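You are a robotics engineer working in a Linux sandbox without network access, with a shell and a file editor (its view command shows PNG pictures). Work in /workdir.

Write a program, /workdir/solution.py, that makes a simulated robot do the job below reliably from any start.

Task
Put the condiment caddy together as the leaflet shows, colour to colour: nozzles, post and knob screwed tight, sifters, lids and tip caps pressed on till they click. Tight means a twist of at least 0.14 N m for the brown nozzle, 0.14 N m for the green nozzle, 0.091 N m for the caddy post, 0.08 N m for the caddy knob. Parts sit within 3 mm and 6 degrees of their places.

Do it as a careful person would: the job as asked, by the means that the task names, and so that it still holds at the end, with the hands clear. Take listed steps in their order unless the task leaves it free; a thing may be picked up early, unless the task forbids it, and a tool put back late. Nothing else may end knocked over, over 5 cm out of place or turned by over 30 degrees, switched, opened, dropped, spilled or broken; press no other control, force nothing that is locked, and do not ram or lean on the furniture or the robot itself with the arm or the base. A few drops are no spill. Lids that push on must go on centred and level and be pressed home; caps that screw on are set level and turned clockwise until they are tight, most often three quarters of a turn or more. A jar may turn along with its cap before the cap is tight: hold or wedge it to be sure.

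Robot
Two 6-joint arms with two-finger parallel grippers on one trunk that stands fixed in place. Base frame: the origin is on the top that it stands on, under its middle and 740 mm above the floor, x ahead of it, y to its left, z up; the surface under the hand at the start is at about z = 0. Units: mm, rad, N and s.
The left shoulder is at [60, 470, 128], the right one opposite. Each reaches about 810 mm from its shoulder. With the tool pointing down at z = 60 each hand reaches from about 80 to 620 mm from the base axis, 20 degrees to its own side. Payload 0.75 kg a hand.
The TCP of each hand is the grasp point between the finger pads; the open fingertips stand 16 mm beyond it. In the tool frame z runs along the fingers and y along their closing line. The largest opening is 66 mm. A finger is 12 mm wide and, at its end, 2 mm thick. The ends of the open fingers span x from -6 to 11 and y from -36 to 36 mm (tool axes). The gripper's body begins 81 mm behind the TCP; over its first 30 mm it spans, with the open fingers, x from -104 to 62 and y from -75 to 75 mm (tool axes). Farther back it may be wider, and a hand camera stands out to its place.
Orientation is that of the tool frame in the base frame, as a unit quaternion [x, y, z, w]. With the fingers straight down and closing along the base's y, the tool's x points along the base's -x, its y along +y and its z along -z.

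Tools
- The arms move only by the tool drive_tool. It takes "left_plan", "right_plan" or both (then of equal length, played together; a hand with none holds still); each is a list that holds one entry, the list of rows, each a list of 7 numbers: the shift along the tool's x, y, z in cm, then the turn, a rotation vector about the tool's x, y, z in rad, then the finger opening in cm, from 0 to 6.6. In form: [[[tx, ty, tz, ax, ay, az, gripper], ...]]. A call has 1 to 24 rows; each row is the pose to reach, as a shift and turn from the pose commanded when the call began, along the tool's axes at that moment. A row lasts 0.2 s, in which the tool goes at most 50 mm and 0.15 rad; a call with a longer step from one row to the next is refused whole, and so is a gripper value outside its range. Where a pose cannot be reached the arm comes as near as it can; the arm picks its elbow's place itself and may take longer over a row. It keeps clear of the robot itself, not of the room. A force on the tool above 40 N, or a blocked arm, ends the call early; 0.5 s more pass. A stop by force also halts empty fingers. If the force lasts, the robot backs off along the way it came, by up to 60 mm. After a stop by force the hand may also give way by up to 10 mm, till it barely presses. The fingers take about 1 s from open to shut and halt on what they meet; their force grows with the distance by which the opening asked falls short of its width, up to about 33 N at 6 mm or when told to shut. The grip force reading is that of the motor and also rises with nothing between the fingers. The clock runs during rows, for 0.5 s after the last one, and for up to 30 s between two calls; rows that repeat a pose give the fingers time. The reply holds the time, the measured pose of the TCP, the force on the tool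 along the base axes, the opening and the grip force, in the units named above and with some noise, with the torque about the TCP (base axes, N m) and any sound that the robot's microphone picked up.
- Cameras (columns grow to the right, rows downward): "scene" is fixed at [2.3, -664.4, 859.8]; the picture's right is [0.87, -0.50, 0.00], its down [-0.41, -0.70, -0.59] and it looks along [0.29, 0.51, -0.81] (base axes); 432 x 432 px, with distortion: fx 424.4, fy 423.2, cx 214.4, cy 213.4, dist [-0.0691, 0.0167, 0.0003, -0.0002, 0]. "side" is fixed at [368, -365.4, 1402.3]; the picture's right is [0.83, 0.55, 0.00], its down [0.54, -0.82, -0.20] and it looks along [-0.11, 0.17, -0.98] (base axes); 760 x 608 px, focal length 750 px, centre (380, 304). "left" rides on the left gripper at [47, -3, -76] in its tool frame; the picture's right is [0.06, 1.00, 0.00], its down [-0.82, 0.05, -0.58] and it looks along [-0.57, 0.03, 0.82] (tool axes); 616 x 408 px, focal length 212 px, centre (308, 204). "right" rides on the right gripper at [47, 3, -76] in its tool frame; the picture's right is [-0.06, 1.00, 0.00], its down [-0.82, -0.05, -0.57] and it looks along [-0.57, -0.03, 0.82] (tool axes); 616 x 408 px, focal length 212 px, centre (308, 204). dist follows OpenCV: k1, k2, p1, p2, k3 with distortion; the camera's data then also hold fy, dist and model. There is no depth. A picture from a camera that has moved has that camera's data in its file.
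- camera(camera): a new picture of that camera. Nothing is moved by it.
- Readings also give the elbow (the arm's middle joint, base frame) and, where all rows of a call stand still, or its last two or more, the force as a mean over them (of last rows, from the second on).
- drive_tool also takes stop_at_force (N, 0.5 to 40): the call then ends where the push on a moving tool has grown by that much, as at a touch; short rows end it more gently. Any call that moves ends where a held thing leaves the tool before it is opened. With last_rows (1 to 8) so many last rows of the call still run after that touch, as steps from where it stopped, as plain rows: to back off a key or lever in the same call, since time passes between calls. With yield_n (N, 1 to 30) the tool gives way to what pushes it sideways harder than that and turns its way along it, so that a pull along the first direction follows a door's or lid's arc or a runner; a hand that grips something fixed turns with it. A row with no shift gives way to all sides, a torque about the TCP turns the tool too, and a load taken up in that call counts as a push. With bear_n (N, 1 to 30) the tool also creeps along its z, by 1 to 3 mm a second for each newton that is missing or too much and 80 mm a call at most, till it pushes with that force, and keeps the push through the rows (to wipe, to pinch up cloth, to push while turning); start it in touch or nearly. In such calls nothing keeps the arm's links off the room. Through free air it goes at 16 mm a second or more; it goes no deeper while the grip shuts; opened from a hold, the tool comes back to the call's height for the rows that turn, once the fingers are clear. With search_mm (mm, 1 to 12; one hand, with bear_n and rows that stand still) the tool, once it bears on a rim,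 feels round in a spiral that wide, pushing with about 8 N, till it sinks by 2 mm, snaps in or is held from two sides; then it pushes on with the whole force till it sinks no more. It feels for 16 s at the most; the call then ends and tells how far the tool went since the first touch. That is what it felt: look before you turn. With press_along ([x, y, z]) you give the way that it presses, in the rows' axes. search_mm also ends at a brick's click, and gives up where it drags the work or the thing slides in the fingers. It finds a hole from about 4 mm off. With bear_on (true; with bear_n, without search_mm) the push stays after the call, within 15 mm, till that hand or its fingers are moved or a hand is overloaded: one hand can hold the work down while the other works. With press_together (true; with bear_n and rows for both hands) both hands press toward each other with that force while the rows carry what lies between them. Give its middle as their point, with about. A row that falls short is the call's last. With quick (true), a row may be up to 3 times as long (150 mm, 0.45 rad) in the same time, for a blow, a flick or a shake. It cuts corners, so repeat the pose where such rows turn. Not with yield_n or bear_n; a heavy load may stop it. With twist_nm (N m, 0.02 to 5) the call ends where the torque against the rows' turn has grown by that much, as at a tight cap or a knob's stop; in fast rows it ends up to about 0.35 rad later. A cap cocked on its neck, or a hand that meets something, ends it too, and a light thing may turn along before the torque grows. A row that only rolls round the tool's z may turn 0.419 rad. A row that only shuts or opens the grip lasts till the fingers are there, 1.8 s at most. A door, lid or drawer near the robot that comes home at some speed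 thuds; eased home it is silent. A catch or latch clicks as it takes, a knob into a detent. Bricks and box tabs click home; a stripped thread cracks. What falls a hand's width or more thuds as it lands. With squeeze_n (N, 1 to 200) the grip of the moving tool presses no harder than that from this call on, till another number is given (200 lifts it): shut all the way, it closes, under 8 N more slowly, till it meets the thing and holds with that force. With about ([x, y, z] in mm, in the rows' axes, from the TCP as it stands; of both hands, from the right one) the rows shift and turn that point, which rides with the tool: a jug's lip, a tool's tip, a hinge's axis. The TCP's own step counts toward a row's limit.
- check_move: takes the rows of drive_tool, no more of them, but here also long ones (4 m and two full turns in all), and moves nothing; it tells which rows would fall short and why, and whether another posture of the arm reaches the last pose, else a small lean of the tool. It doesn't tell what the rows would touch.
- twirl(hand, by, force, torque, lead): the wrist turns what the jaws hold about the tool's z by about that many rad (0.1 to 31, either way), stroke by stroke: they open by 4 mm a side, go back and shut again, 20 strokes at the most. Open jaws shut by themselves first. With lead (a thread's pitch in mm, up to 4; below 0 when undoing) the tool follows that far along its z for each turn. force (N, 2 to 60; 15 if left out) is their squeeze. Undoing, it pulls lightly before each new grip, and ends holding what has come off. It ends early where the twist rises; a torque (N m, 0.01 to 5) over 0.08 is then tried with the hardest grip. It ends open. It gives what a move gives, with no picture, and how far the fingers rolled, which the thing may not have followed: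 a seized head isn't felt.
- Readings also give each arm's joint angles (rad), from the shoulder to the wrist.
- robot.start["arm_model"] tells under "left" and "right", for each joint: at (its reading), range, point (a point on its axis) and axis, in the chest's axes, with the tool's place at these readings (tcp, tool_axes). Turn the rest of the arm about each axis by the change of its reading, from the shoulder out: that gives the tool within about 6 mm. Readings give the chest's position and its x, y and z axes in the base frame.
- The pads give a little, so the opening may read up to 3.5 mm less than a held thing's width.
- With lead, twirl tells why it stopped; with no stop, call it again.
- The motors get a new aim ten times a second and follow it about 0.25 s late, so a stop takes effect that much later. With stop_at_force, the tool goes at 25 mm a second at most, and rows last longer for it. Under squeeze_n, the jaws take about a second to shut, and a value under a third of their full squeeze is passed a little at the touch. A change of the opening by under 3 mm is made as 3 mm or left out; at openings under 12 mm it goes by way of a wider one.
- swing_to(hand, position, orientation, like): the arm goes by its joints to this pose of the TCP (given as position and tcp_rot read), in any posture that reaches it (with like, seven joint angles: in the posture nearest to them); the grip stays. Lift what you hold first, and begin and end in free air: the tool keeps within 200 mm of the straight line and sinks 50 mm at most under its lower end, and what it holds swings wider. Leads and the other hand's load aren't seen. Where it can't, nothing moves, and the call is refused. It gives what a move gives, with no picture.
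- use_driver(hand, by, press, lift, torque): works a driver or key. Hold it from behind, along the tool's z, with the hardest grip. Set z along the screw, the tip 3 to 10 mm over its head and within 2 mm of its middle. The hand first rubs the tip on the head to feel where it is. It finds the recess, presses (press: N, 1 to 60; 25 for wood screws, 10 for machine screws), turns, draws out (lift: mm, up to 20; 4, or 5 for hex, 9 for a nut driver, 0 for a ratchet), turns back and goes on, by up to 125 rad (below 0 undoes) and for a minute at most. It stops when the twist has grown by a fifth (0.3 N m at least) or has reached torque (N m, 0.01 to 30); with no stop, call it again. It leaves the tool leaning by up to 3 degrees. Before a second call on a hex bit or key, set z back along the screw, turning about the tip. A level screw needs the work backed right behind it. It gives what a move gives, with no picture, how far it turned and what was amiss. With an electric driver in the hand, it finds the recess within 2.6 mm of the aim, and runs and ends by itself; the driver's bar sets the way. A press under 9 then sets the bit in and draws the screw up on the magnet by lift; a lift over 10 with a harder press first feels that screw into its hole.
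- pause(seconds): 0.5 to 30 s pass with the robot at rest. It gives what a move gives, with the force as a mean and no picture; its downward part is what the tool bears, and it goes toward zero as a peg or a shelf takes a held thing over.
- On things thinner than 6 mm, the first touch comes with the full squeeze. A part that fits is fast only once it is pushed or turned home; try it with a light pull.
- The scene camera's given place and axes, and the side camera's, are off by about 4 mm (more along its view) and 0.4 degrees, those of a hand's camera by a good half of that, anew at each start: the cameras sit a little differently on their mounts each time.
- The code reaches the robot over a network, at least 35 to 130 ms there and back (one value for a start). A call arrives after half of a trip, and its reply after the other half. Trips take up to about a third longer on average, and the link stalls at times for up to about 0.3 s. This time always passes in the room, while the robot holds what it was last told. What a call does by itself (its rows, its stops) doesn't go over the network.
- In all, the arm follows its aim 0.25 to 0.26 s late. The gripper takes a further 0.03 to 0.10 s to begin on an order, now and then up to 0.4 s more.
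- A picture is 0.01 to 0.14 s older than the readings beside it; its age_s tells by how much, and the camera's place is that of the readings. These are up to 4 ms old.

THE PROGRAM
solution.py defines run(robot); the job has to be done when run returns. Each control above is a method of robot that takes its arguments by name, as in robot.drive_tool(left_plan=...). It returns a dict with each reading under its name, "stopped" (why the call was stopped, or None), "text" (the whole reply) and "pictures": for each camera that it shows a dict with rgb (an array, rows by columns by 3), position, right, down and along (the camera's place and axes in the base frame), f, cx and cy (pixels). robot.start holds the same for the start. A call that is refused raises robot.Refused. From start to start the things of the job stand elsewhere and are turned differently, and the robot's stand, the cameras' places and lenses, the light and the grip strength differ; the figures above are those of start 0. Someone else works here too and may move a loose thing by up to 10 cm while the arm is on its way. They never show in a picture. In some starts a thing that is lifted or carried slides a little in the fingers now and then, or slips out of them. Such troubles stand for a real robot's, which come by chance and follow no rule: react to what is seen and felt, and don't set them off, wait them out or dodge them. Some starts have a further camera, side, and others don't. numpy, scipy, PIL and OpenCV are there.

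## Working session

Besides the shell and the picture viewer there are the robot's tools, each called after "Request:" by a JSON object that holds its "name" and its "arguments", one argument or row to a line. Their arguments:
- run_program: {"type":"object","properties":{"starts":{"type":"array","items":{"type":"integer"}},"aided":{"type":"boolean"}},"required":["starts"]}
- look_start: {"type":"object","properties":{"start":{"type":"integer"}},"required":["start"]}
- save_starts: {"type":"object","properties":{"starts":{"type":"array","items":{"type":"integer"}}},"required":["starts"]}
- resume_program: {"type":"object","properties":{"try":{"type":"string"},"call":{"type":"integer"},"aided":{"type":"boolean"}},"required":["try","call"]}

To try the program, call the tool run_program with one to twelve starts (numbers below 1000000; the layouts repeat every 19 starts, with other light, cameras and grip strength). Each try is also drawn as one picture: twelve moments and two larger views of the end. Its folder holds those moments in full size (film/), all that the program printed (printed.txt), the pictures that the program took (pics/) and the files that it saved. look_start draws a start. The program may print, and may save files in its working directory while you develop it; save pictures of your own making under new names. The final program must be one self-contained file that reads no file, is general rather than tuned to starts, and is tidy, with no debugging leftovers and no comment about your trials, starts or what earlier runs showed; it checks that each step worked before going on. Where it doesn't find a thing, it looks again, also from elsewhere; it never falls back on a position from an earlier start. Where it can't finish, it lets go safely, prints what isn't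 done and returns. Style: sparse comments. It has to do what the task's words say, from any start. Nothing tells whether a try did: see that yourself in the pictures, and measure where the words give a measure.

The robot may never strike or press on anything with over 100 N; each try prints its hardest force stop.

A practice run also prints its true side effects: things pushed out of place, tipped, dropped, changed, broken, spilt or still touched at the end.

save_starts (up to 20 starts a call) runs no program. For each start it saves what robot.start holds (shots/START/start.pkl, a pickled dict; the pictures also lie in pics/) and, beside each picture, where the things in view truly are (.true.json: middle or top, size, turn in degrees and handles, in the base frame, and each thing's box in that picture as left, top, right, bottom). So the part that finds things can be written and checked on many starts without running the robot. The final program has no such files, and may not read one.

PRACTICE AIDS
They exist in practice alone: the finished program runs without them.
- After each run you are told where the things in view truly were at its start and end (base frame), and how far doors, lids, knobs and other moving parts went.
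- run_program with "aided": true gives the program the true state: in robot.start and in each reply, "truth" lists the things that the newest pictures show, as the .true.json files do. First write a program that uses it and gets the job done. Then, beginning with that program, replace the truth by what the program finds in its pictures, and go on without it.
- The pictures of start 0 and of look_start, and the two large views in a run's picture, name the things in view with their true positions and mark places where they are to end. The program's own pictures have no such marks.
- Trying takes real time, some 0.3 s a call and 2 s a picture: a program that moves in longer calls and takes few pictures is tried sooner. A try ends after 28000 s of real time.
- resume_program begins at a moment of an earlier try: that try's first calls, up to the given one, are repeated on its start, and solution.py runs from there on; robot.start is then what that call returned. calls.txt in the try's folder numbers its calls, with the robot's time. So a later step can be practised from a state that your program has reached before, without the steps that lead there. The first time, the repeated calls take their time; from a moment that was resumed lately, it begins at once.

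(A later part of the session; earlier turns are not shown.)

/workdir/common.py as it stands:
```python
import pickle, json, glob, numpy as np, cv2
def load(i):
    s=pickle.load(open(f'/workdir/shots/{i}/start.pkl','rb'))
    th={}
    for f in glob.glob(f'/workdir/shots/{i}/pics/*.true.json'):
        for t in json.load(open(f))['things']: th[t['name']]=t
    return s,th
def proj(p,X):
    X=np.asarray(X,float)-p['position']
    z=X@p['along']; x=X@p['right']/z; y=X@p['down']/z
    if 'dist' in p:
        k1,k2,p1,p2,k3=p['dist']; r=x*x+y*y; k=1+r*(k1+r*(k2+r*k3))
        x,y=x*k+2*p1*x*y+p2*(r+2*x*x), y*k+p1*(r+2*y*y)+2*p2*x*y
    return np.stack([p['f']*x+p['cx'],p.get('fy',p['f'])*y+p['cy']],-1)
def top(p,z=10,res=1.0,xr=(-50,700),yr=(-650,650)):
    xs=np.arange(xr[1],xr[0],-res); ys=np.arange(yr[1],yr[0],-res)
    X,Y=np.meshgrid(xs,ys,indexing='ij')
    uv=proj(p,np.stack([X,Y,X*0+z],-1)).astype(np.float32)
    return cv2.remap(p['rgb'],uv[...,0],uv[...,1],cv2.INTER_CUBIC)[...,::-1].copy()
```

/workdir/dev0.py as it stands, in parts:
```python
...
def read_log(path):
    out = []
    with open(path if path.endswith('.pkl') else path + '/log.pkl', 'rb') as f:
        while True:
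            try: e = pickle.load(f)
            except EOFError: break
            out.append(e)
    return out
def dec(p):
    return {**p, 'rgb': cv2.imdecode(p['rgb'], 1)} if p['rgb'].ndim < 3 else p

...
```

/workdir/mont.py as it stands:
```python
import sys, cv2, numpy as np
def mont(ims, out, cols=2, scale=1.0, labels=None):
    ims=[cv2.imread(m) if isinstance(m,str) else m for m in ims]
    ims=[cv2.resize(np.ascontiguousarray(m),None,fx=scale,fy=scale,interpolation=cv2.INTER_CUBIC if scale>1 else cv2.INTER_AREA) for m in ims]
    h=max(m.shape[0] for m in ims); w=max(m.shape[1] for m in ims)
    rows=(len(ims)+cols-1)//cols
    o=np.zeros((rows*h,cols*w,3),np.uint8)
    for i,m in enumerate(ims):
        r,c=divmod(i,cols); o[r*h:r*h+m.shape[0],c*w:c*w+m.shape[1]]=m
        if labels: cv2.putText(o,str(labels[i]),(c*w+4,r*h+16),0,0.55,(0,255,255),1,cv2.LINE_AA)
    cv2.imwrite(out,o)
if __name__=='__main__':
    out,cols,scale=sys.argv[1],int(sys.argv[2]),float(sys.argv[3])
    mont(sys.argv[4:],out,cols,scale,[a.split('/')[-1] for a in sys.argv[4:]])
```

View /workdir/v/a.png

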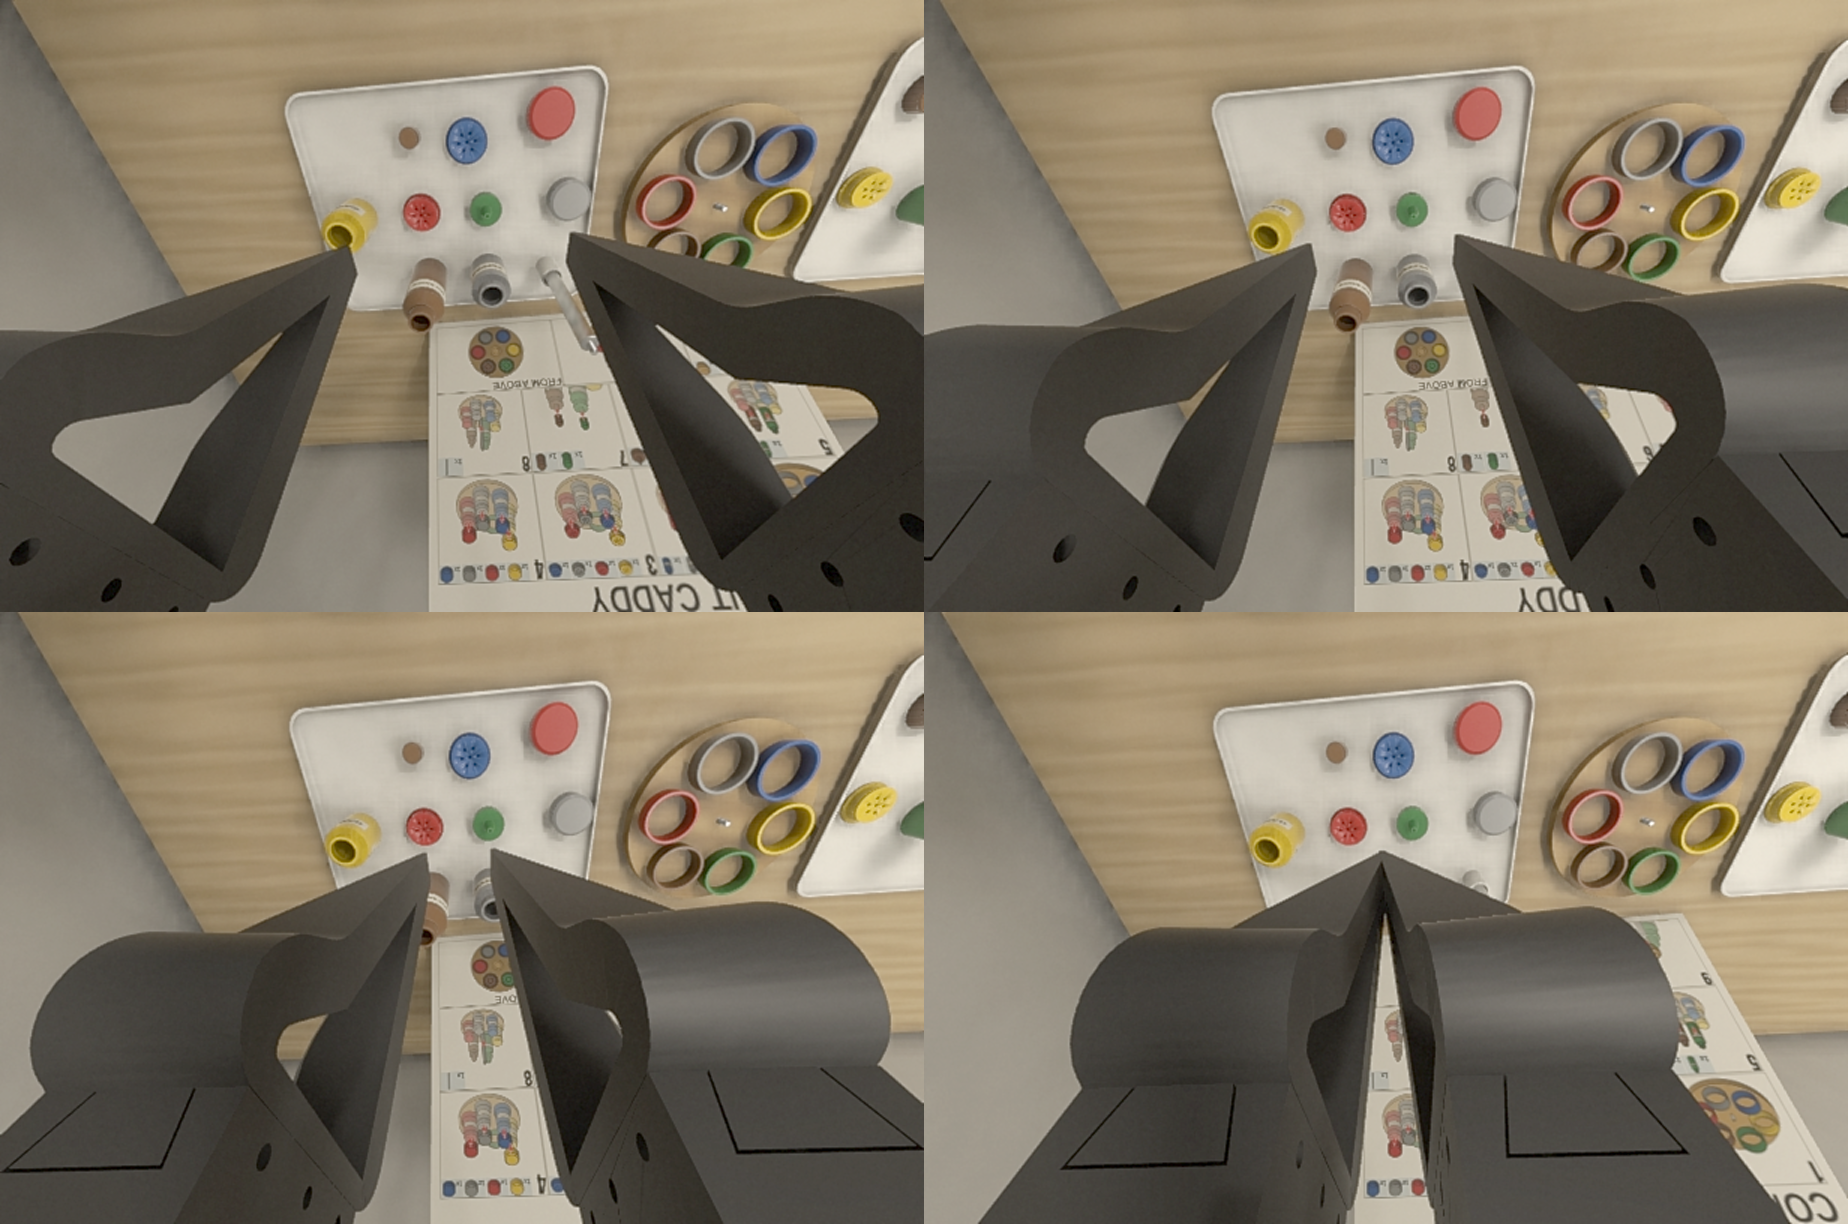

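```bash
cd /workdir; python3 -c "
from common import *
from scipy.spatial.transform import Rotation as Rot
np.set_printoptions(suppress=True,precision=4,linewidth=200)
for side in ('left','right'):
    A=[]
    for i in range(19):
        s,th=load(i); p=s['pictures'][side]
        R=Rot.from_quat(s[side+'_tcp_rot']).as_matrix()
        A.append(np.r_[R.T@(p['position']-s[side+'_position']),R.T@p['right'],R.T@p['down'],R.T@p['along'],p['f'],p['cx'],p['cy']])
    print(np.mean(A,0)); print(np.std(A,0))
for i in range(19):
    s,th=load(i); m=s['arm_model']['right']; P=np.array(m['point'])
    if i<4: print(np.linalg.norm(P[3]-P[1]),np.linalg.norm(P[5]-P[3]),np.linalg.norm(m['tcp']-P[5]),np.arctan2(np.hypot(*(P[3]-P[1])[:2]),P[3,2])-m['at'][1])
# colours of lids, tray
for i in range(19):
    s,th=load(i); out=[]
    for side in ('left','right'):
        g=s['pictures'][side]['rgb'].astype(float)
        out.append(np.r_[np.percentile(g[:170].reshape(-1,3),97,axis=0),np.median(g[330:380,10:60].reshape(-1,3),axis=0),g[340:360,10:40,1].std()].round())
    print(i,*out)
"; python3 -c "
from common import *
from mont import mont
ims=[load(i)[0]['pictures']['left']['rgb'][:250,60:556,::-1] for i in range(1,17)]
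mont(ims,'v/a.png',4,1,list(range(1,17)))"
```

```text
[ 46.9173  -2.7774 -76.3263   0.06     0.9982   0.0001  -0.8165   0.0491  -0.5752  -0.5742   0.0344   0.818  212.3    308.     204.    ]
[0.2783 0.3412 0.1245 0.0012 0.0001 0.0013 0.0005 0.0011 0.0007 0.0007 0.0013 0.0004 0.     0.     0.    ]
[ 47.1705   2.6928 -74.4934  -0.0596   0.9982   0.0001  -0.8165  -0.0487  -0.5752  -0.5742  -0.0343   0.818  212.3    308.     204.    ]
[0.3212 0.3135 0.1846 0.0012 0.0001 0.0011 0.0006 0.0009 0.0008 0.0008 0.0014 0.0006 0.     0.     0.    ]
305.8482466845282 299.9648979464097 199.74831663871416 0.19598470736673768
305.9393730790465 299.94441151653416 199.7363762563044 0.19602994948632432
305.8669318510911 300.0386641751359 199.64834083958726 0.19575168824409542
305.8826735858048 299.95793038357897 199.74078201509073 0.19599644967143934
0 [216. 209. 189.  23.  21.  16.   2.] [208. 197. 177.  27.  24.  19.   2.]
1 [225. 215. 209.  22.  19.  17.   2.] [227. 225. 215.  34.  33.  30.   1.]
2 [221. 208. 193.  21.  18.  15.   5.] [241. 229. 217.  32.  29.  27.   1.]
3 [223. 219. 210.  26.  24.  21.   1.] [239. 222. 207.  33.  28.  24.   1.]
4 [241. 228. 210.  29.  25.  21.   1.] [237. 223. 205.  30.  27.  23.   2.]
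5 [222. 219. 212.  21.  20.  18.   1.] [247. 246. 244.  41.  40.  38.   2.]
6 [237. 233. 221.  20.  18.  15.   2.] [221. 218. 209.  24.  23.  21.   1.]
7 [215. 218. 209.  24.  24.  21.   1.] [188. 195. 190.  19.  19.  17.   3.]
8 [202. 184. 168.  20.  16.  12.   2.] [186. 173. 162.  27.  23.  20.   2.]
9 [231. 221. 209.  22.  19.  16.   3.] [173. 162. 148.  22.  20.  16.   2.]
10 [249. 237. 226.  25.  22.  19.   4.] [241. 246. 239.  34.  34.  32.   3.]
11 [221. 217. 213.  22.  19.  17.   2.] [249. 247. 250.  31.  30.  30.  11.]
12 [223. 212. 196.  23.  20.  17.   7.] [228. 223. 212.  27.  25.  21.   3.]
13 [210. 212. 212.  17.  17.  16.   6.] [192. 190. 188.  26.  25.  23.   9.]
14 [238. 224. 199.  24.  20.  15.   8.] [181. 170. 152.  22.  19.  15.   7.]
15 [255. 255. 254.  30.  27.  24.   4.] [207. 203. 199.  26.  24.  22.   2.]
16 [245. 243. 237.  26.  25.  23.  11.] [229. 228. 225.  31.  30.  28.   9.]
17 [206. 202. 195.  23.  21.  19.   2.] [229. 228. 222.  29.  28.  25.   6.]
18 [255. 255. 246.  33.  29.  24.   1.] [240. 239. 227.  30.  29.  25.  12.]
```

View /workdir/v/a.png

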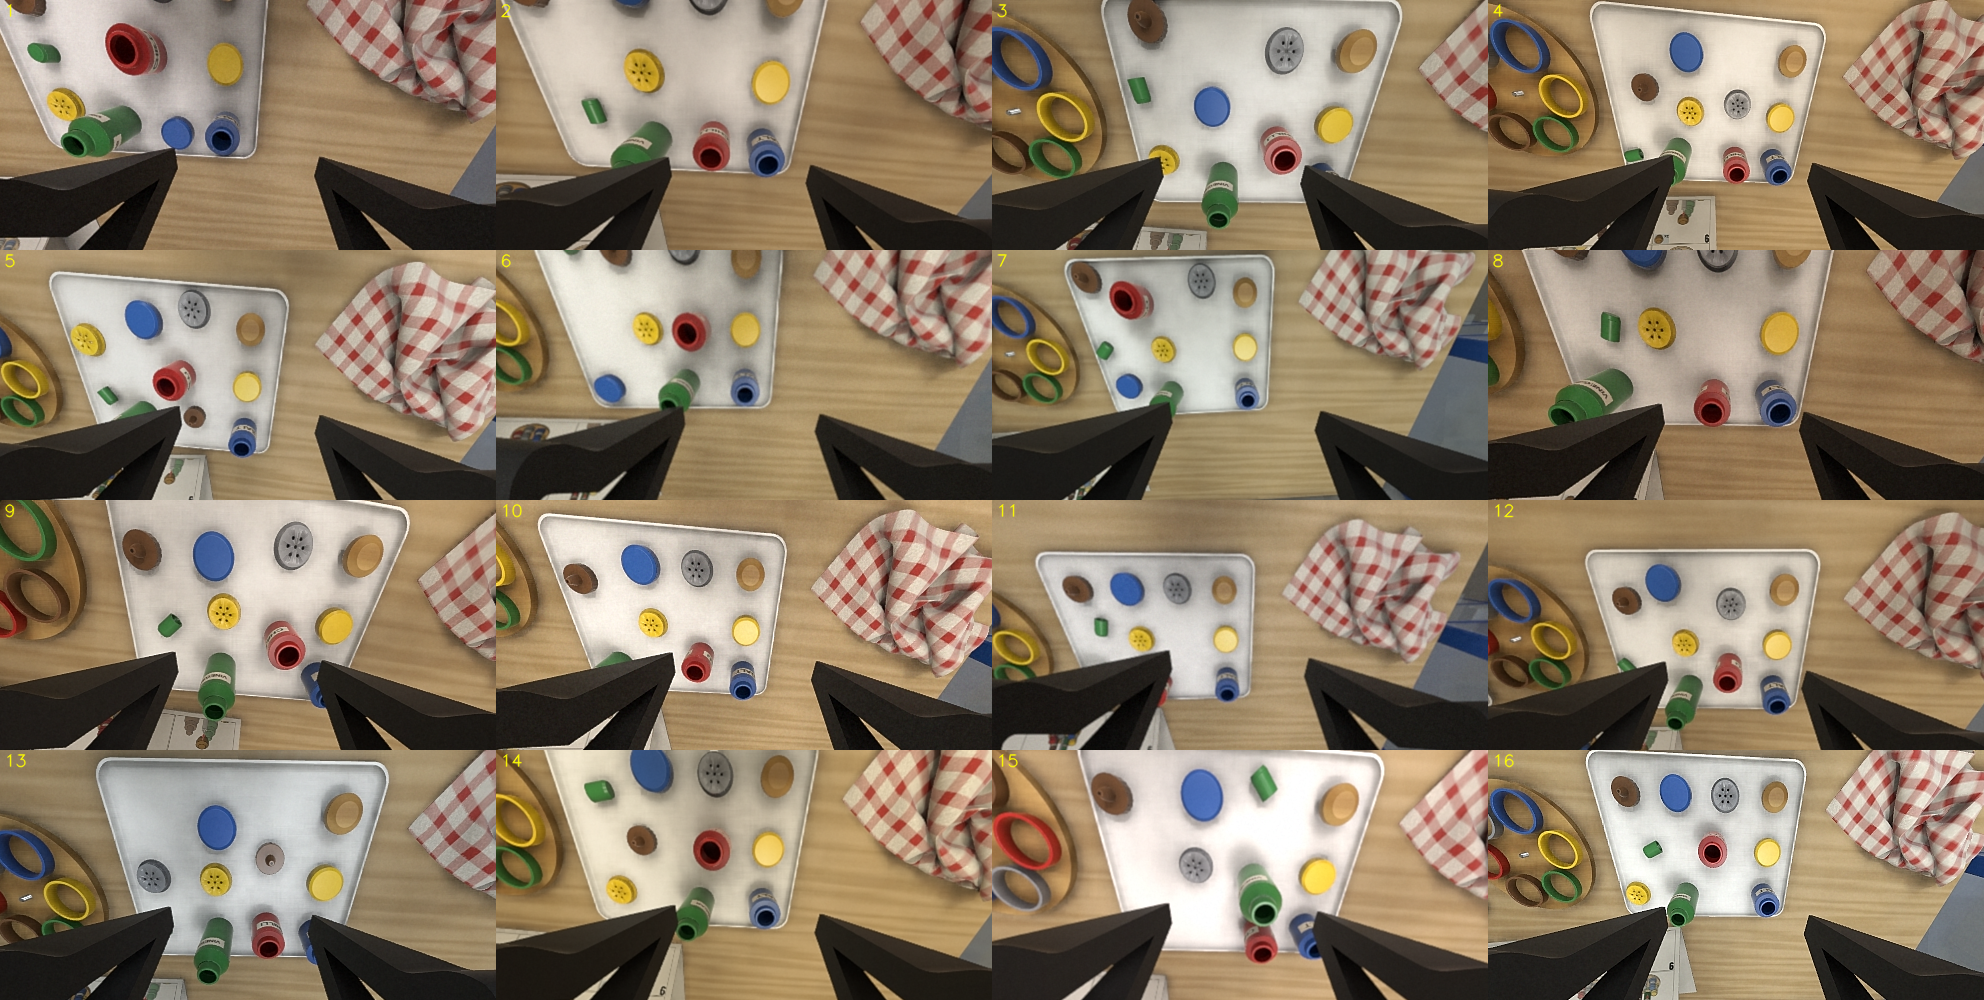

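```bash
cd /workdir; cat > geo.py <<'EOF'
# offline geometry fit
import numpy as np, cv2, pickle
from scipy.spatial.transform import Rotation as Rot
from dev0 import read_log, dec
np.set_printoptions(suppress=True,precision=2,linewidth=200)
G=dict(sh_r=21,sh_z=58,sh_nr=14,sh_h=68,sh_in=11.5,
 cr_r=21,cr_z=85,cr_z2=97,cr_r2=15,cr_nr=13.5,cr_h=110,cr_in=11,
 si_fr=20.5,si_fz=1.5,si_r=17.5,si_h=14,
 li_r=21.5,li_z=17,li_r2=19,li_h=20,
 no_r=17,no_z=15,no_r2=5.5,no_r3=3,no_h=35,
 ca_r=9.5,ca_z=22,ca_r2=7.5,ca_h=25,
 kn_r0=10,kn_z1=14,kn_r=17,kn_z2=24,kn_r3=11,kn_h=32,
 po_r=7,po_z=145,po_r2=3,po_h=157, so_r=11,so_h=30,so_in=8.5,
 cd_r=92,cd_z=12,rg_c=62,rg_o=26,rg_i=22.5,rg_h=32,st_r=3,st_h=24,
 tr_a=117,tr_b=150,tr_c=20,tr_z=13,tr_w=3)
def segs(k,G):
    g=type('g',(),G)
    return {'shaker':[(0,g.sh_z,g.sh_r,g.sh_r,0),(g.sh_z,g.sh_h,g.sh_nr,g.sh_nr,g.sh_in)],
     'cruet':[(0,g.cr_z,g.cr_r,g.cr_r,0),(g.cr_z,g.cr_z2,g.cr_r,g.cr_r2,0),(g.cr_z2,g.cr_h,g.cr_nr,g.cr_nr,g.cr_in)],
     'sifter':[(0,g.si_fz,g.si_fr,g.si_fr,0),(g.si_fz,g.si_h,g.si_r,g.si_r,0)],
     'lid':[(0,g.li_z,g.li_r,g.li_r,0),(g.li_z,g.li_h,g.li_r,g.li_r2,0)],
     'nozzle':[(0,g.no_z,g.no_r,g.no_r,0),(g.no_z,g.no_h,g.no_r2,g.no_r3,0)],
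     'cap':[(0,g.ca_z,g.ca_r,g.ca_r,0),(g.ca_z,g.ca_h,g.ca_r,g.ca_r2,0)],
     'knob':[(0,g.kn_z1,g.kn_r0,g.kn_r,0),(g.kn_z1,g.kn_z2,g.kn_r,g.kn_r,0),(g.kn_z2,g.kn_h,g.kn_r,g.kn_r3,0)],
     'post':[(0,g.po_z,g.po_r,g.po_r,0),(g.po_z,g.po_h,g.po_r2,g.po_r2,0)],
     'socket':[(0,g.so_h,g.so_r,g.so_r,g.so_in)],
     'caddy':[(0,g.cd_z,g.cd_r,g.cd_r,0),(g.cd_z,g.st_h,g.st_r,g.st_r,0)],
     'ring':[(g.cd_z,g.rg_h,g.rg_o,g.rg_o,g.rg_i)]}[k]
def world(T,G):
    out=[]
    for n,(k,x,y,z,yaw) in T.items():
        out.append((n,k,np.array([x,y,z]),yaw))
        if k=='caddy':
            for i in range(6):
                a=yaw+i*np.pi/3
                out.append((f'ring{i}','ring',np.array([x+G['rg_c']*np.cos(a),y+G['rg_c']*np.sin(a),0]),0))
    return out
def samples(T,G,C):
    X=[];D=[];O=[]
    for n,k,p,yaw in world(T,G):
        if k=='tray':
            for w in (0,G['tr_w']):
                a,b,c=G['tr_a']-w,G['tr_b']-w,G['tr_c']
                t=np.linspace(-1,1,40); R=Rot.from_euler('z',yaw).as_matrix()
                for sg in (-1,1):
                    X+=[np.c_[t*0+sg*a,t*(b-c),t*0+G['tr_z']]@R.T+p,np.c_[t*(a-c),t*0+sg*b,t*0+G['tr_z']]@R.T+p]
                    D+=[np.tile(R[:,1],(40,1)),np.tile(R[:,0],(40,1))]; O+=[(n,'w%d'%(w>0))]*80
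            continue
        S=segs(k,G); circ=[]
        for i,(z0,z1,r0,r1,ri) in enumerate(S):
            if i==0 or S[i-1][3]!=r0: circ.append((r0,z0,f'b{i}'))
            circ.append((r1,z1,f't{i}'))
            if ri: circ.append((ri,z1,f'i{i}'))
            d=C-p; rho=np.hypot(*d[:2]); az=np.arctan2(d[1],d[0]); kk=(r1-r0)/(z1-z0)
            cs=(r0+kk*(d[2]-z0))/rho
            m={'shaker':(12,3),'cruet':(16,3,3),'post':(24,4),'socket':(6,),'nozzle':(3,6),'caddy':(0,4),'sifter':(0,3),'lid':(4,0),'cap':(6,0),'knob':(4,3,3),'ring':(4,)}[k][i]
            t=(np.arange(m)+.5)/max(m,1)
            for sg in (-1,1):
                a=az+sg*np.arccos(np.clip(cs,-1,1)); e=np.array([np.cos(a),np.sin(a),0])
                X.append(p+np.outer(r0+t*(r1-r0),e)+np.outer(z0+t*(z1-z0),[0,0,1])+(abs(cs)>=1)*np.array([0,0,-500]))
                D.append(np.tile(e*(r1-r0)+[0,0,z1-z0],(m,1))); O+=[(n,f's{i}')]*m
        for r,z,tag in circ:
            m={'caddy':90,'ring':36,'cap':16,'post':10,'socket':16}.get(k,30)
            if (k,tag[1]) in (('caddy','1'),('nozzle','1')): m=8
            a=np.arange(m)*2*np.pi/m
            X.append(p+np.c_[r*np.cos(a),r*np.sin(a),a*0+z]); D.append(np.c_[-np.sin(a),np.cos(a),a*0]); O+=[(n,tag)]*m
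    return np.vstack(X),np.vstack(D),np.array(O)
def hidden(X,C,T,G):
    h=X[:,2]<-1; d=C-X; dd=(d[:,:2]**2).sum(1)+1e-9; dz=np.where(abs(d[:,2])<1e-6,1e-6,d[:,2])
    for n,k,p,yaw in world(T,G):
        if k=='tray': continue
        x=X-p; ts=-(x[:,:2]*d[:,:2]).sum(1)/dd
        for z0,z1,r0,r1,ri in segs(k,G):
            a,b=(z0+.1-x[:,2])/dz,(z1-.1-x[:,2])/dz
            a,b=np.maximum(np.minimum(a,b),0),np.minimum(np.maximum(a,b),1)
            rad=lambda t:np.hypot(x[:,0]+t*d[:,0],x[:,1]+t*d[:,1])
            R=lambda t:r0+(r1-r0)*(x[:,2]+t*dz-z0)/(z1-z0)
            t=np.clip(ts,a,b)
            inside=np.minimum(rad(t)-R(t),np.minimum(rad(a)-R(a),rad(b)-R(b)))<-.05
            h|=(a<b)&inside&(np.maximum(rad(a),rad(b))>ri+.05)
    return h
def proj(R,C,X):
    x=(X-C)@R
    return 212.3*x[:,:2]/np.maximum(x[:,2:],1)+[307.5,203.5]
def feat(rgb):
    g=rgb.astype(np.float32); g=cv2.GaussianBlur(g,(0,0),0.6)
    return np.dstack([g.mean(2),(g[...,0]-g[...,1]),(g[...,0]+g[...,1])/2-g[...,2]]).astype(np.float32)
def fingermask(rgb):
    m=np.zeros(rgb.shape[:2],np.uint8); m[145:]=1
    d=(cv2.blur(rgb,(3,3)).max(2)<75)&(m>0)
    n,l=cv2.connectedComponents(cv2.morphologyEx(d.astype(np.uint8),cv2.MORPH_OPEN,np.ones((5,5))))
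    m=np.isin(l,[l[380,30],l[380,590]])&(l>0)
    m=cv2.dilate(m.astype(np.uint8),np.ones((13,13)))
    m[175:,:215]=1; m[175:,400:]=1
    return m
def measure(F,mask,R,C,T,G,L):
    X,D,O=samples(T,G,C); u=proj(R,C,X)
    t=proj(R,C,X+D*.01)-u; t/=np.linalg.norm(t,axis=1,keepdims=True)+1e-12; n=np.c_[t[:,1],-t[:,0]]
    ok=(u[:,0]>3)&(u[:,0]<612)&(u[:,1]>3)&(u[:,1]<404)&((X-C)@R[:,2]>20)
    ok[ok]=mask[u[ok,1].astype(int),u[ok,0].astype(int)]==0
    ok[ok]=~hidden(X[ok],C,T,G)
    i=np.flatnonzero(ok); s=np.arange(-L-1,L+1.01,.5)
    P=sum(cv2.remap(F,(u[i,None]+n[i,None]*s[:,None]+k*t[i,None]).astype(np.float32),None,cv2.INTER_CUBIC,borderMode=cv2.BORDER_REPLICATE) for k in (-1,0,1))/3
    g=np.linalg.norm(P[:,2:]-P[:,:-2],axis=2); s=s[1:-1]
    pk=(g[:,1:-1]>=g[:,:-2])&(g[:,1:-1]>g[:,2:])&(g[:,1:-1]>3)
    sc=np.where(pk,np.minimum(g[:,1:-1],40)**.7*np.exp(-.5*(s[1:-1]/(L*.6))**2),0); j=sc.argmax(1)+1; r=np.arange(len(i))
    a,b,c=g[r,j-1],g[r,j],g[r,j+1]; d=s[j]+.5*np.clip(.5*(a-c)/np.minimum(a-2*b+c,-1e-6),-.5,.5)
    good=sc.max(1)>0
    return dict(i=i[good],X=X[i][good],n=n[i][good],m=(u[i]+n[i]*d[:,None])[good],g=b[good],O=O[i][good],all=u[i],nall=len(i))
def camJ(R,C,X,n):
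    x=(X-C)@R; g=np.c_[n,-(n*x[:,:2]).sum(1)/x[:,2]]*212.3/x[:,2:]@R.T
    return g,np.c_[-g,-np.cross(X-C,g)]
def fitcam(F,mask,R,C,T,G,Ls=(8,6,4,3,2,2)):
    for L in Ls:
        M=measure(F,mask,R,C,T,G,L)
        for it in range(4):
            r=((M['m']-proj(R,C,M['X']))*M['n']).sum(1); _,J=camJ(R,C,M['X'],M['n'])
            w=np.minimum(M['g']/15,1)/(1+(r/(L/3.5))**2)**2
            dx=np.linalg.solve(J.T@(J*w[:,None])+np.diag([.02]*3+[50]*3),J.T@(w*r))
            C=C+dx[:3]; R=Rot.from_rotvec(dx[3:]).as_matrix()@R
    return R,C,(abs(r)<.8).sum()/M['nall'],M
def draw(rgb,R,C,T,G,sc=3):
    M=measure(feat(rgb),fingermask(rgb),R,C,T,G,2)
    im=cv2.resize(rgb[...,::-1],None,fx=sc,fy=sc,interpolation=cv2.INTER_CUBIC)
    for u in M['all']: cv2.circle(im,tuple(((u+.5)*sc*16-8).astype(int)),14,(255,0,255),-1,cv2.LINE_AA,4)
    return im
def pics(run):
    out=[]
    for e in read_log(run):
        if e[0]=='camera':
            side=list(e[2]['pictures'])[0]
            if side in ('left','right'):
                p=dec(e[2]['pictures'][side]); out.append(dict(side=side,rgb=p['rgb'],R0=np.c_[p['right'],p['down'],p['along']],C0=p['position'],rep=last))
        else: last=e[2]
    return out
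EOF
cat > t1.py <<'EOF'
from geo import *
from common import load
from mont import mont
from scipy.optimize import minimize
s,th=load(0); T={}
for n,t in th.items():
    k=n.split()[-1]; T[n]=[k,t['centre'][0],t['centre'][1],t['foot_top_z'][0],np.radians(t['yaw']+30)]
T.update({'green nozzle':['nozzle',350,-380,4,0],'yellow lid':['lid',350,240,4,0],'knob':['knob',276,240,4,0],'post':['post',424,-310,4,0],'socket':['socket',424,-310,4,0],
 'trayL':['tray',350,135,0,0],'trayR':['tray',350,-415,0,0]})
P=pics('runs/004_start0')
def coarse(p):
    hsv=cv2.cvtColor(p['rgb'],cv2.COLOR_RGB2HSV); h=hsv[...,0].astype(int)*2; sat=hsv[...,1]
    ms={'red':((h<10)|(h>345))&(sat>130),'blue':(h>195)&(h<235)&(sat>80),'yellow':(h>42)&(h<58)&(sat>150),'green':(h>90)&(h<150)&(sat>80)}
    ms={c:cv2.distanceTransform((~m).astype(np.uint8),cv2.DIST_L2,3)-cv2.distanceTransform(m.astype(np.uint8),cv2.DIST_L2,3) for c,m in ms.items()}
    X=[(n.split()[0],[v[1],v[2],15]) for n,v in T.items() if n.split()[0] in ms and v[0] in('lid','sifter','nozzle','shaker')]
    def f(w):
        u=proj(Rot.from_rotvec(w).as_matrix()@p['R0'],p['C0'],np.array([x for c,x in X],float))
        return sum(min(ms[c][int(v[1]),int(v[0])],15) if 0<v[0]<615 and 0<v[1]<165 else 3 for (c,x),v in zip(X,u))
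    g=np.radians(np.arange(-8,8.1,.5)); W=[(a,b,c) for a in g for b in g for c in np.radians([-4,-2,0,2,4])]
    return Rot.from_rotvec(min(W,key=f)).as_matrix()@p['R0']
for i in (60,7):
    p=P[i]; R=coarse(p); R,C,q,M=fitcam(feat(p['rgb']),fingermask(p['rgb']),R,p['C0'],T,G,(10,8,8,6,6,4,3,2,2))
    print(q,C-p['C0'],np.degrees(Rot.from_matrix(R@p['R0'].T).as_rotvec())); p['R'],p['C']=R,C
mont([draw(P[i]['rgb'],P[i]['R'],P[i]['C'],T,G)[:720] for i in (60,7)],'v/a.png',1)
pickle.dump(T,open('T0.pkl','wb'))
EOF
time python3 t1.py
```

```text
0.621380846325167 [-1.79 -1.98 -4.03] [-0.46  0.3  -0.92]
0.7014388489208633 [  7.45   4.29 -13.13] [ 1.58  1.02 -1.74]
real	0m1.732s
user	0m1.624s
sys	0m0.221s
```

View /workdir/v/a.png

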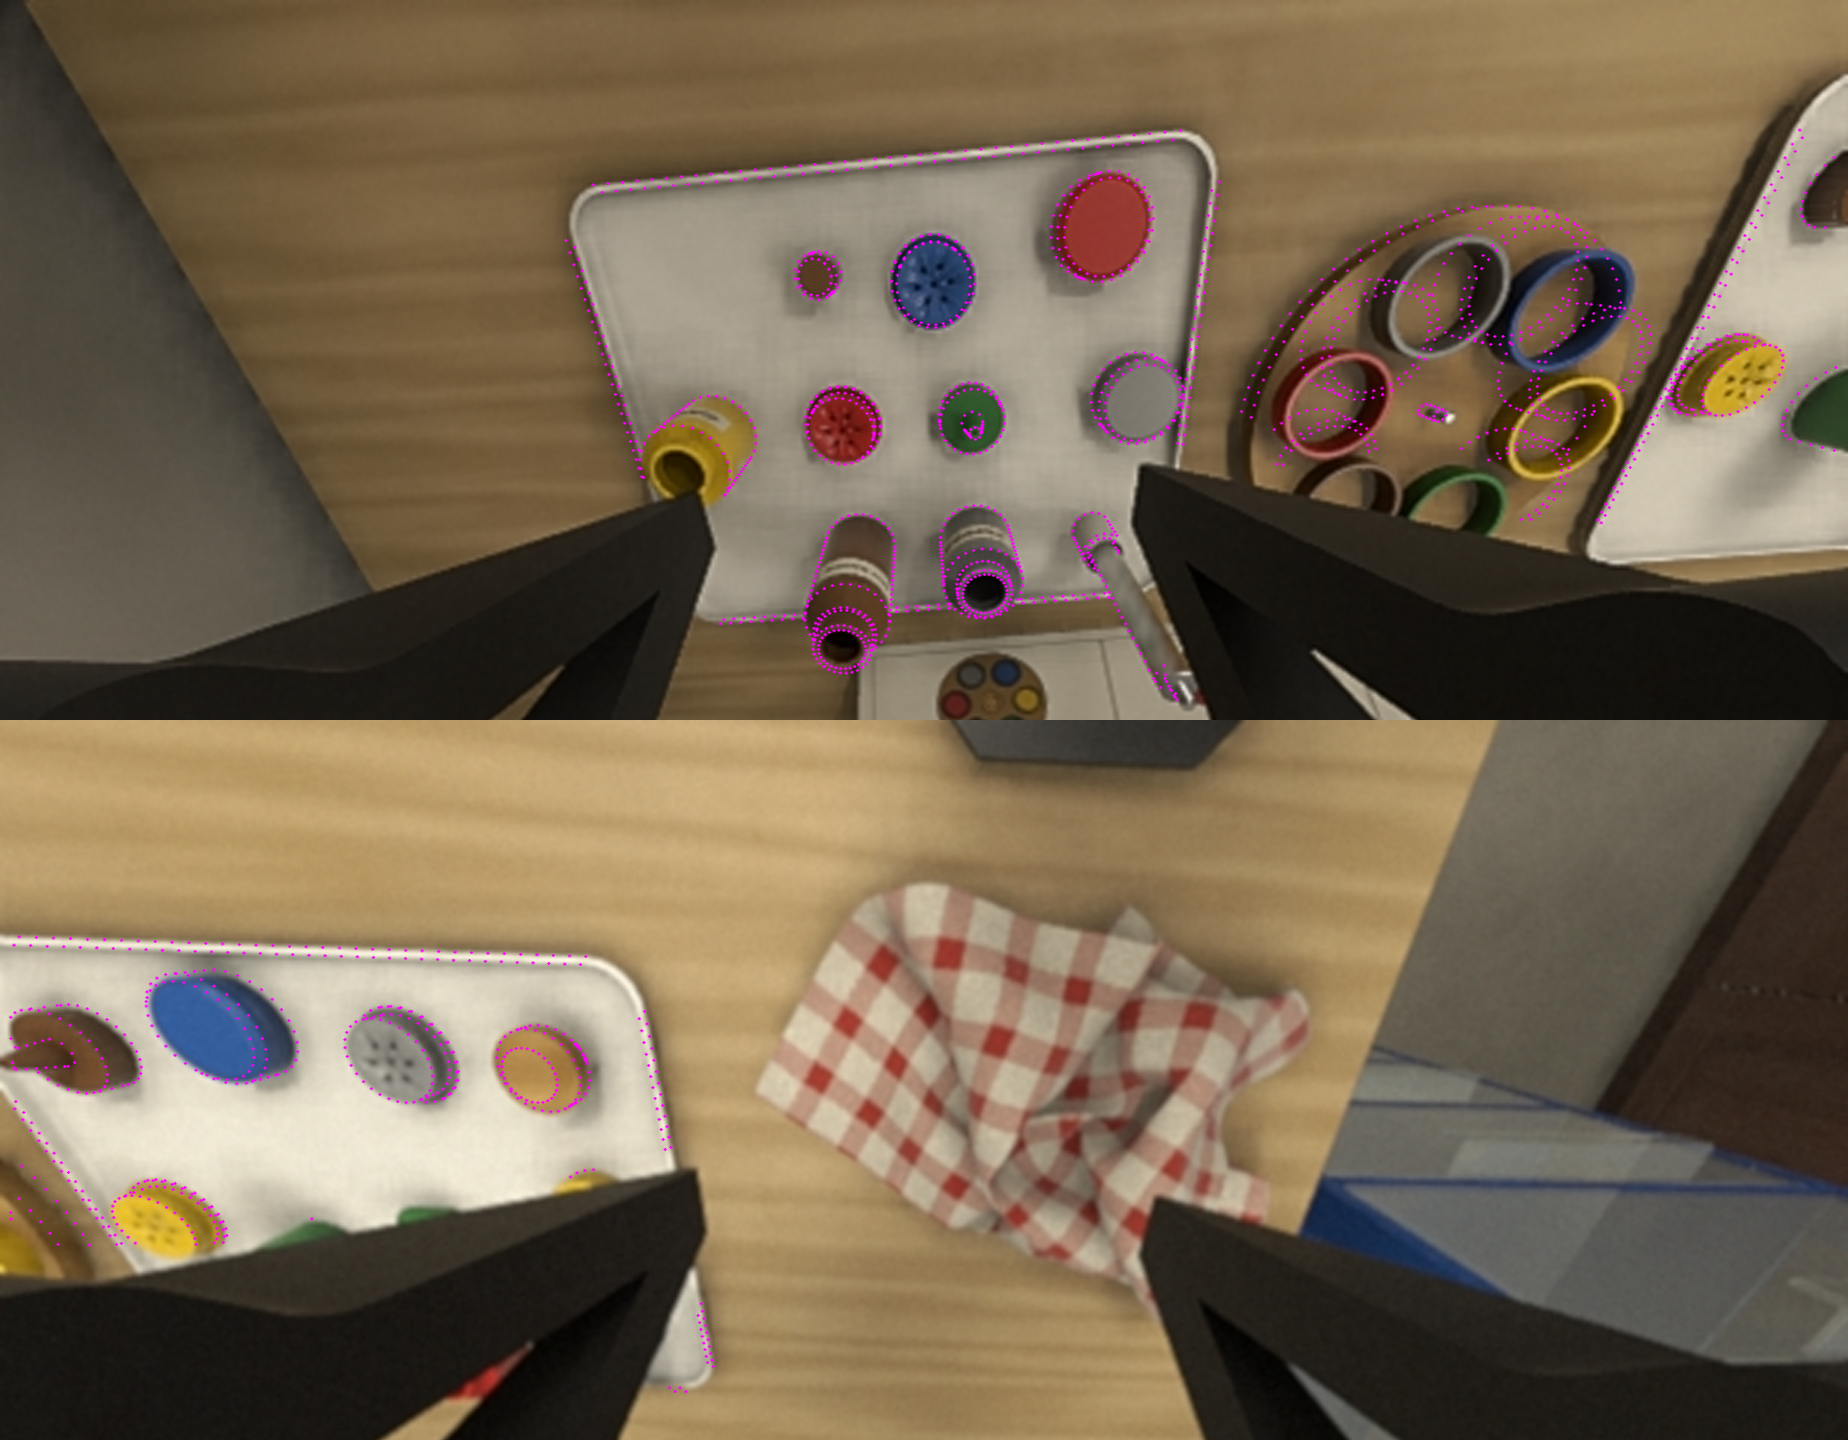

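```bash
cd /workdir; cat > kin.py <<'EOF'
import numpy as np
from scipy.spatial.transform import Rotation as Rot
def rv(w): return Rot.from_rotvec(w).as_matrix()
AX=np.array([[0,0,1],[0,1,0],[0,1,0],[1,0,0],[0,1,0],[1,0,0.]])
LINK=np.array([[59.55,0,300],[300,0,0],[0,0,0],[199.7,0,0]])
def canon(rep,side):
    q=np.delete(np.array(rep[side+'_joint angles'],float),2)
    return q*([-1,1,1,-1,1,-1] if side=='left' else 1)
def fk(q,side):
    p=np.array([60,470 if side=='left' else -470,128.]); R=np.eye(3); A=[];P=[]
    off=[[0,0,0],[59.55,0,300],[300,0,0],[0,0,0],[0,0,0],[199.7,0,0]]
    for i in range(6):
        A.append(R@AX[i]); P.append(p); R=R@rv(AX[i]*(q[i]-(np.pi/2 if i==2 else 0))); p=p+R@off[i]
    return p,R@np.array([[0,0,1],[0,1,0],[-1,0,0.]]),np.array(A),np.array(P)
EOF
cat > t2.py <<'EOF'
from geo import *
import geo, kin, time
from mont import mont
T=pickle.load(open('T0.pkl','rb')); T['condiment caddy'][4]=np.radians(-100)
P=pics('runs/004_start0')
last={'left':(np.array([7.45,4.29,-13.13]),np.radians([1.58,1.02,-1.74])),'right':(np.array([-1.8,-2,-4.]),np.radians([-.46,.3,-.92]))}
for i,p in enumerate(P):
    p['F']=feat(p['rgb']); p['mask']=fingermask(p['rgb']); best=None
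    c=[last[p['side']]]+[(np.zeros(3),np.zeros(3))]+[(q['C']-q['C0'],Rot.from_matrix(q['R']@q['R0'].T).as_rotvec()) for q in P[:i] if q['side']==p['side'] and q['q']>.6][::-3][:6]
    for dC,w in c:
        r=fitcam(p['F'],p['mask'],kin.rv(w)@p['R0'],p['C0']+dC,T,G,(10,8,6,4,3,2))
        if best is None or r[2]>best[2]: best=r
        if best[2]>.62: break
    p['R'],p['C'],p['q']=best[:3]
    if p['q']>.55: last[p['side']]=(p['C']-p['C0'],Rot.from_matrix(p['R']@p['R0'].T).as_rotvec())
print(np.array([p['q'] for p in P]))
for p in P: del p['F']
pickle.dump((P,T),open('P0.pkl','wb'))
EOF
time python3 t2.py
cat > t3.py <<'EOF'
from geo import *
import kin, copy, sys
P,T=pickle.load(open('P0.pkl','rb'))
try: G.update(pickle.load(open('G.pkl','rb')))
except Exception: pass
for a in sys.argv[1:]:
    k,v=a.split('='); G[k]=float(v)
for p in P: p['F']=feat(p['rgb'])
gk=list(G); tk=[(n,j) for n in T for j in ((1,2,4) if T[n][0] in('caddy','tray') else (1,2))]+[('post',3)]
T0=pickle.load(open('T0.pkl','rb'))
use=[p for i,p in enumerate(P) if p['q']>.45 and not (0<i<8 or 60<i<68)]
for it,L in enumerate((3,2,2,1.5)):
    n=len(gk)+len(tk); H=np.zeros((n,n)); b=np.zeros(n); tot=[]
    for p in use:
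        p['R'],p['C'],p['q'],M=fitcam(p['F'],p['mask'],p['R'],p['C'],T,G,(L,))
        X0=M['X']; g,Jc=camJ(p['R'],p['C'],X0,M['n']); r=((M['m']-proj(p['R'],p['C'],X0))*M['n']).sum(1)
        J=np.zeros((len(r),n))
        for j,k in enumerate(gk):
            G2=dict(G); G2[k]+=.01; T2={a:v for a,v in T.items()}
            dX=(samples(T,G2,p['C'])[0][M['i']]-X0)/.01 if len(samples(T,G2,p['C'])[0])==len(samples(T,G,p['C'])[0]) else 0*X0
            J[:,j]=(g*np.clip(dX,-5,5)).sum(1)
        for j,(a,c) in enumerate(tk):
            own=(M['O'][:,0]==a)|((T[a][0]=='caddy')&np.char.startswith(M['O'][:,0],'ring'))
            J[own,len(gk)+j]=g[own,c-1] if c<4 else np.cross(X0[own]-[T[a][1],T[a][2],0],g[own])[:,2]
        w=np.minimum(M['g']/15,1)/(1+(r/(L/3))**2)**2
        A=np.linalg.inv(Jc.T@(Jc*w[:,None])+np.diag([.001]*3+[5]*3)); B=J.T@(Jc*w[:,None])
        H+=J.T@(J*w[:,None])-B@A@B.T; b+=J.T@(w*r)-B@A@(Jc.T@(w*r)); tot.append(r)
    for j,(a,c) in enumerate(tk):
        if ' ' in a and a not in('green nozzle','yellow lid') and c<3:
            H[len(gk)+j,len(gk)+j]+=20; b[len(gk)+j]+=20*(T0[a][c]-T[a][c])
    dx=np.linalg.solve(H+np.eye(n)*3,b)
    for j,k in enumerate(gk): G[k]+=dx[j]
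    for j,(a,c) in enumerate(tk): T[a][c]+=dx[len(gk)+j]
    print(it,np.median(abs(np.concatenate(tot))),np.mean([p['q'] for p in use]),flush=True)
print({k:round(float(v),2) for k,v in G.items()})
print({k:np.round(v[1:],2).tolist() for k,v in T.items()})
for p in P: del p['F']
pickle.dump((P,T),open('P0.pkl','wb')); pickle.dump(G,open('G.pkl','wb'))
EOF
time python3 t3.py
```

```text
[0.7  0.71 0.69 0.71 0.69 0.69 0.67 0.7  0.62 0.6  0.65 0.67 0.71 0.66 0.67 0.73 0.63 0.63 0.63 0.74 0.71 0.7  0.7  0.63 0.69 0.69 0.64 0.66 0.6  0.68 0.63 0.62 0.57 0.6  0.63 0.61 0.66 0.63 0.61
 0.68 0.69 0.62 0.68 0.67 0.62 0.7  0.65 0.64 0.58 0.56 0.52 0.49 0.48 0.47 0.47 0.52 0.47 0.49 0.65 0.64 0.67 0.68 0.67 0.66 0.65 0.64 0.52 0.67 0.37 0.31 0.42 0.38 0.39 0.38 0.39 0.38 0.51 0.52
 0.63 0.61 0.64 0.58 0.62 0.63 0.67 0.66 0.58 0.54 0.59 0.7  0.6  0.63 0.72 0.63 0.31 0.57 0.54 0.43 0.51 0.52 0.3  0.6  0.63 0.47 0.58 0.62]
0 0.5756470864380175 0.5944724590499781
1 0.41892439807425863 0.6777767810383643
2 0.3711515767162342 0.7185742991933438
3 0.30904756639860603 0.7718574643077837
{'sh_r': 20.57, 'sh_z': 57.04, 'sh_nr': 13.93, 'sh_h': 67.15, 'sh_in': 11.1, 'cr_r': 20.48, 'cr_z': 83.91, 'cr_z2': 96.91, 'cr_r2': 13.85, 'cr_nr': 12.61, 'cr_h': 108.83, 'cr_in': 11.4, 'si_fr': 20.76, 'si_fz': 0.18, 'si_r': 17.67, 'si_h': 12.63, 'li_r': 21.04, 'li_z': 16.31, 'li_r2': 18.6, 'li_h': 19.86, 'no_r': 16.81, 'no_z': 14.14, 'no_r2': 5.45, 'no_r3': 2.99, 'no_h': 34.15, 'ca_r': 9.2, 'ca_z': 20.48, 'ca_r2': 8.1, 'ca_h': 24.11, 'kn_r0': 11.27, 'kn_z1': 13.86, 'kn_r': 17.74, 'kn_z2': 25.44, 'kn_r3': 11.1, 'kn_h': 32.4, 'po_r': 7.4, 'po_z': 148.0, 'po_r2': 3.01, 'po_h': 159.34, 'so_r': 11.72, 'so_h': 30.81, 'so_in': 8.52, 'cd_r': 91.7, 'cd_z': 14.68, 'rg_c': 60.5, 'rg_o': 25.82, 'rg_i': 22.69, 'rg_h':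 31.4, 'st_r': 2.72, 'st_h': 24.84, 'tr_a': 117.66, 'tr_b': 150.13, 'tr_c': 24.63, 'tr_z': 11.17, 'tr_w': 2.7}
{'condiment caddy': [363.8, -137.67, 0.0, -1.74], 'blue salt shaker': [424.17, 240.05, 4.0, -1.26], 'grey pepper shaker': [424.16, -380.03, 4.0, -0.84], 'brown soy sauce cruet': [424.14, -450.13, 4.0, -1.47], 'red chilli shaker': [415.1, 171.08, 4.0, -1.61], 'yellow garlic shaker': [350.08, -520.17, 4.0, -0.84], 'green vinegar cruet': [379.97, 88.98, 4.0, 2.46], 'blue sifter': [283.94, -396.05, 4.0, 1.12], 'blue shaker lid': [264.97, 100.96, 4.0, 0.07], 'grey sifter': [275.97, 170.07, 4.0, 2.09], 'grey shaker lid': [345.99, -292.87, 4.0, 3.44], 'brown nozzle': [275.98, 29.99, 4.0, 2.09], 'brown tip cap': [275.9, -450.04, 4.0, 2.09], 'red sifter': [349.98, -450.11, 4.0, 2.09], 'red shaker lid': [266.93, -317.03, 4.0, 3.4], 'yellow sifter': [359.91, 16.97, 4.0, 2.98], 'green nozzle': [349.89, -380.05, 4.0, 0.0], 'yellow lid': [349.87, 239.99, 4.0, 0.0], 'knob': [276.0, 239.93, 4.0, 0.0], 'post': [423.99, -310.11, 0.74, 0.0], 'socket': [423.9, -310.04, 4.0, 0.0], 'trayL': [349.94, 135.01, 0.0, -0.0], 'trayR': [349.88, -414.97, 0.0, 0.0]}
real	0m50.130s
user	0m49.809s
sys	0m0.596s

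real	6m19.104s
user	6m51.931s
sys	0m0.298s
```

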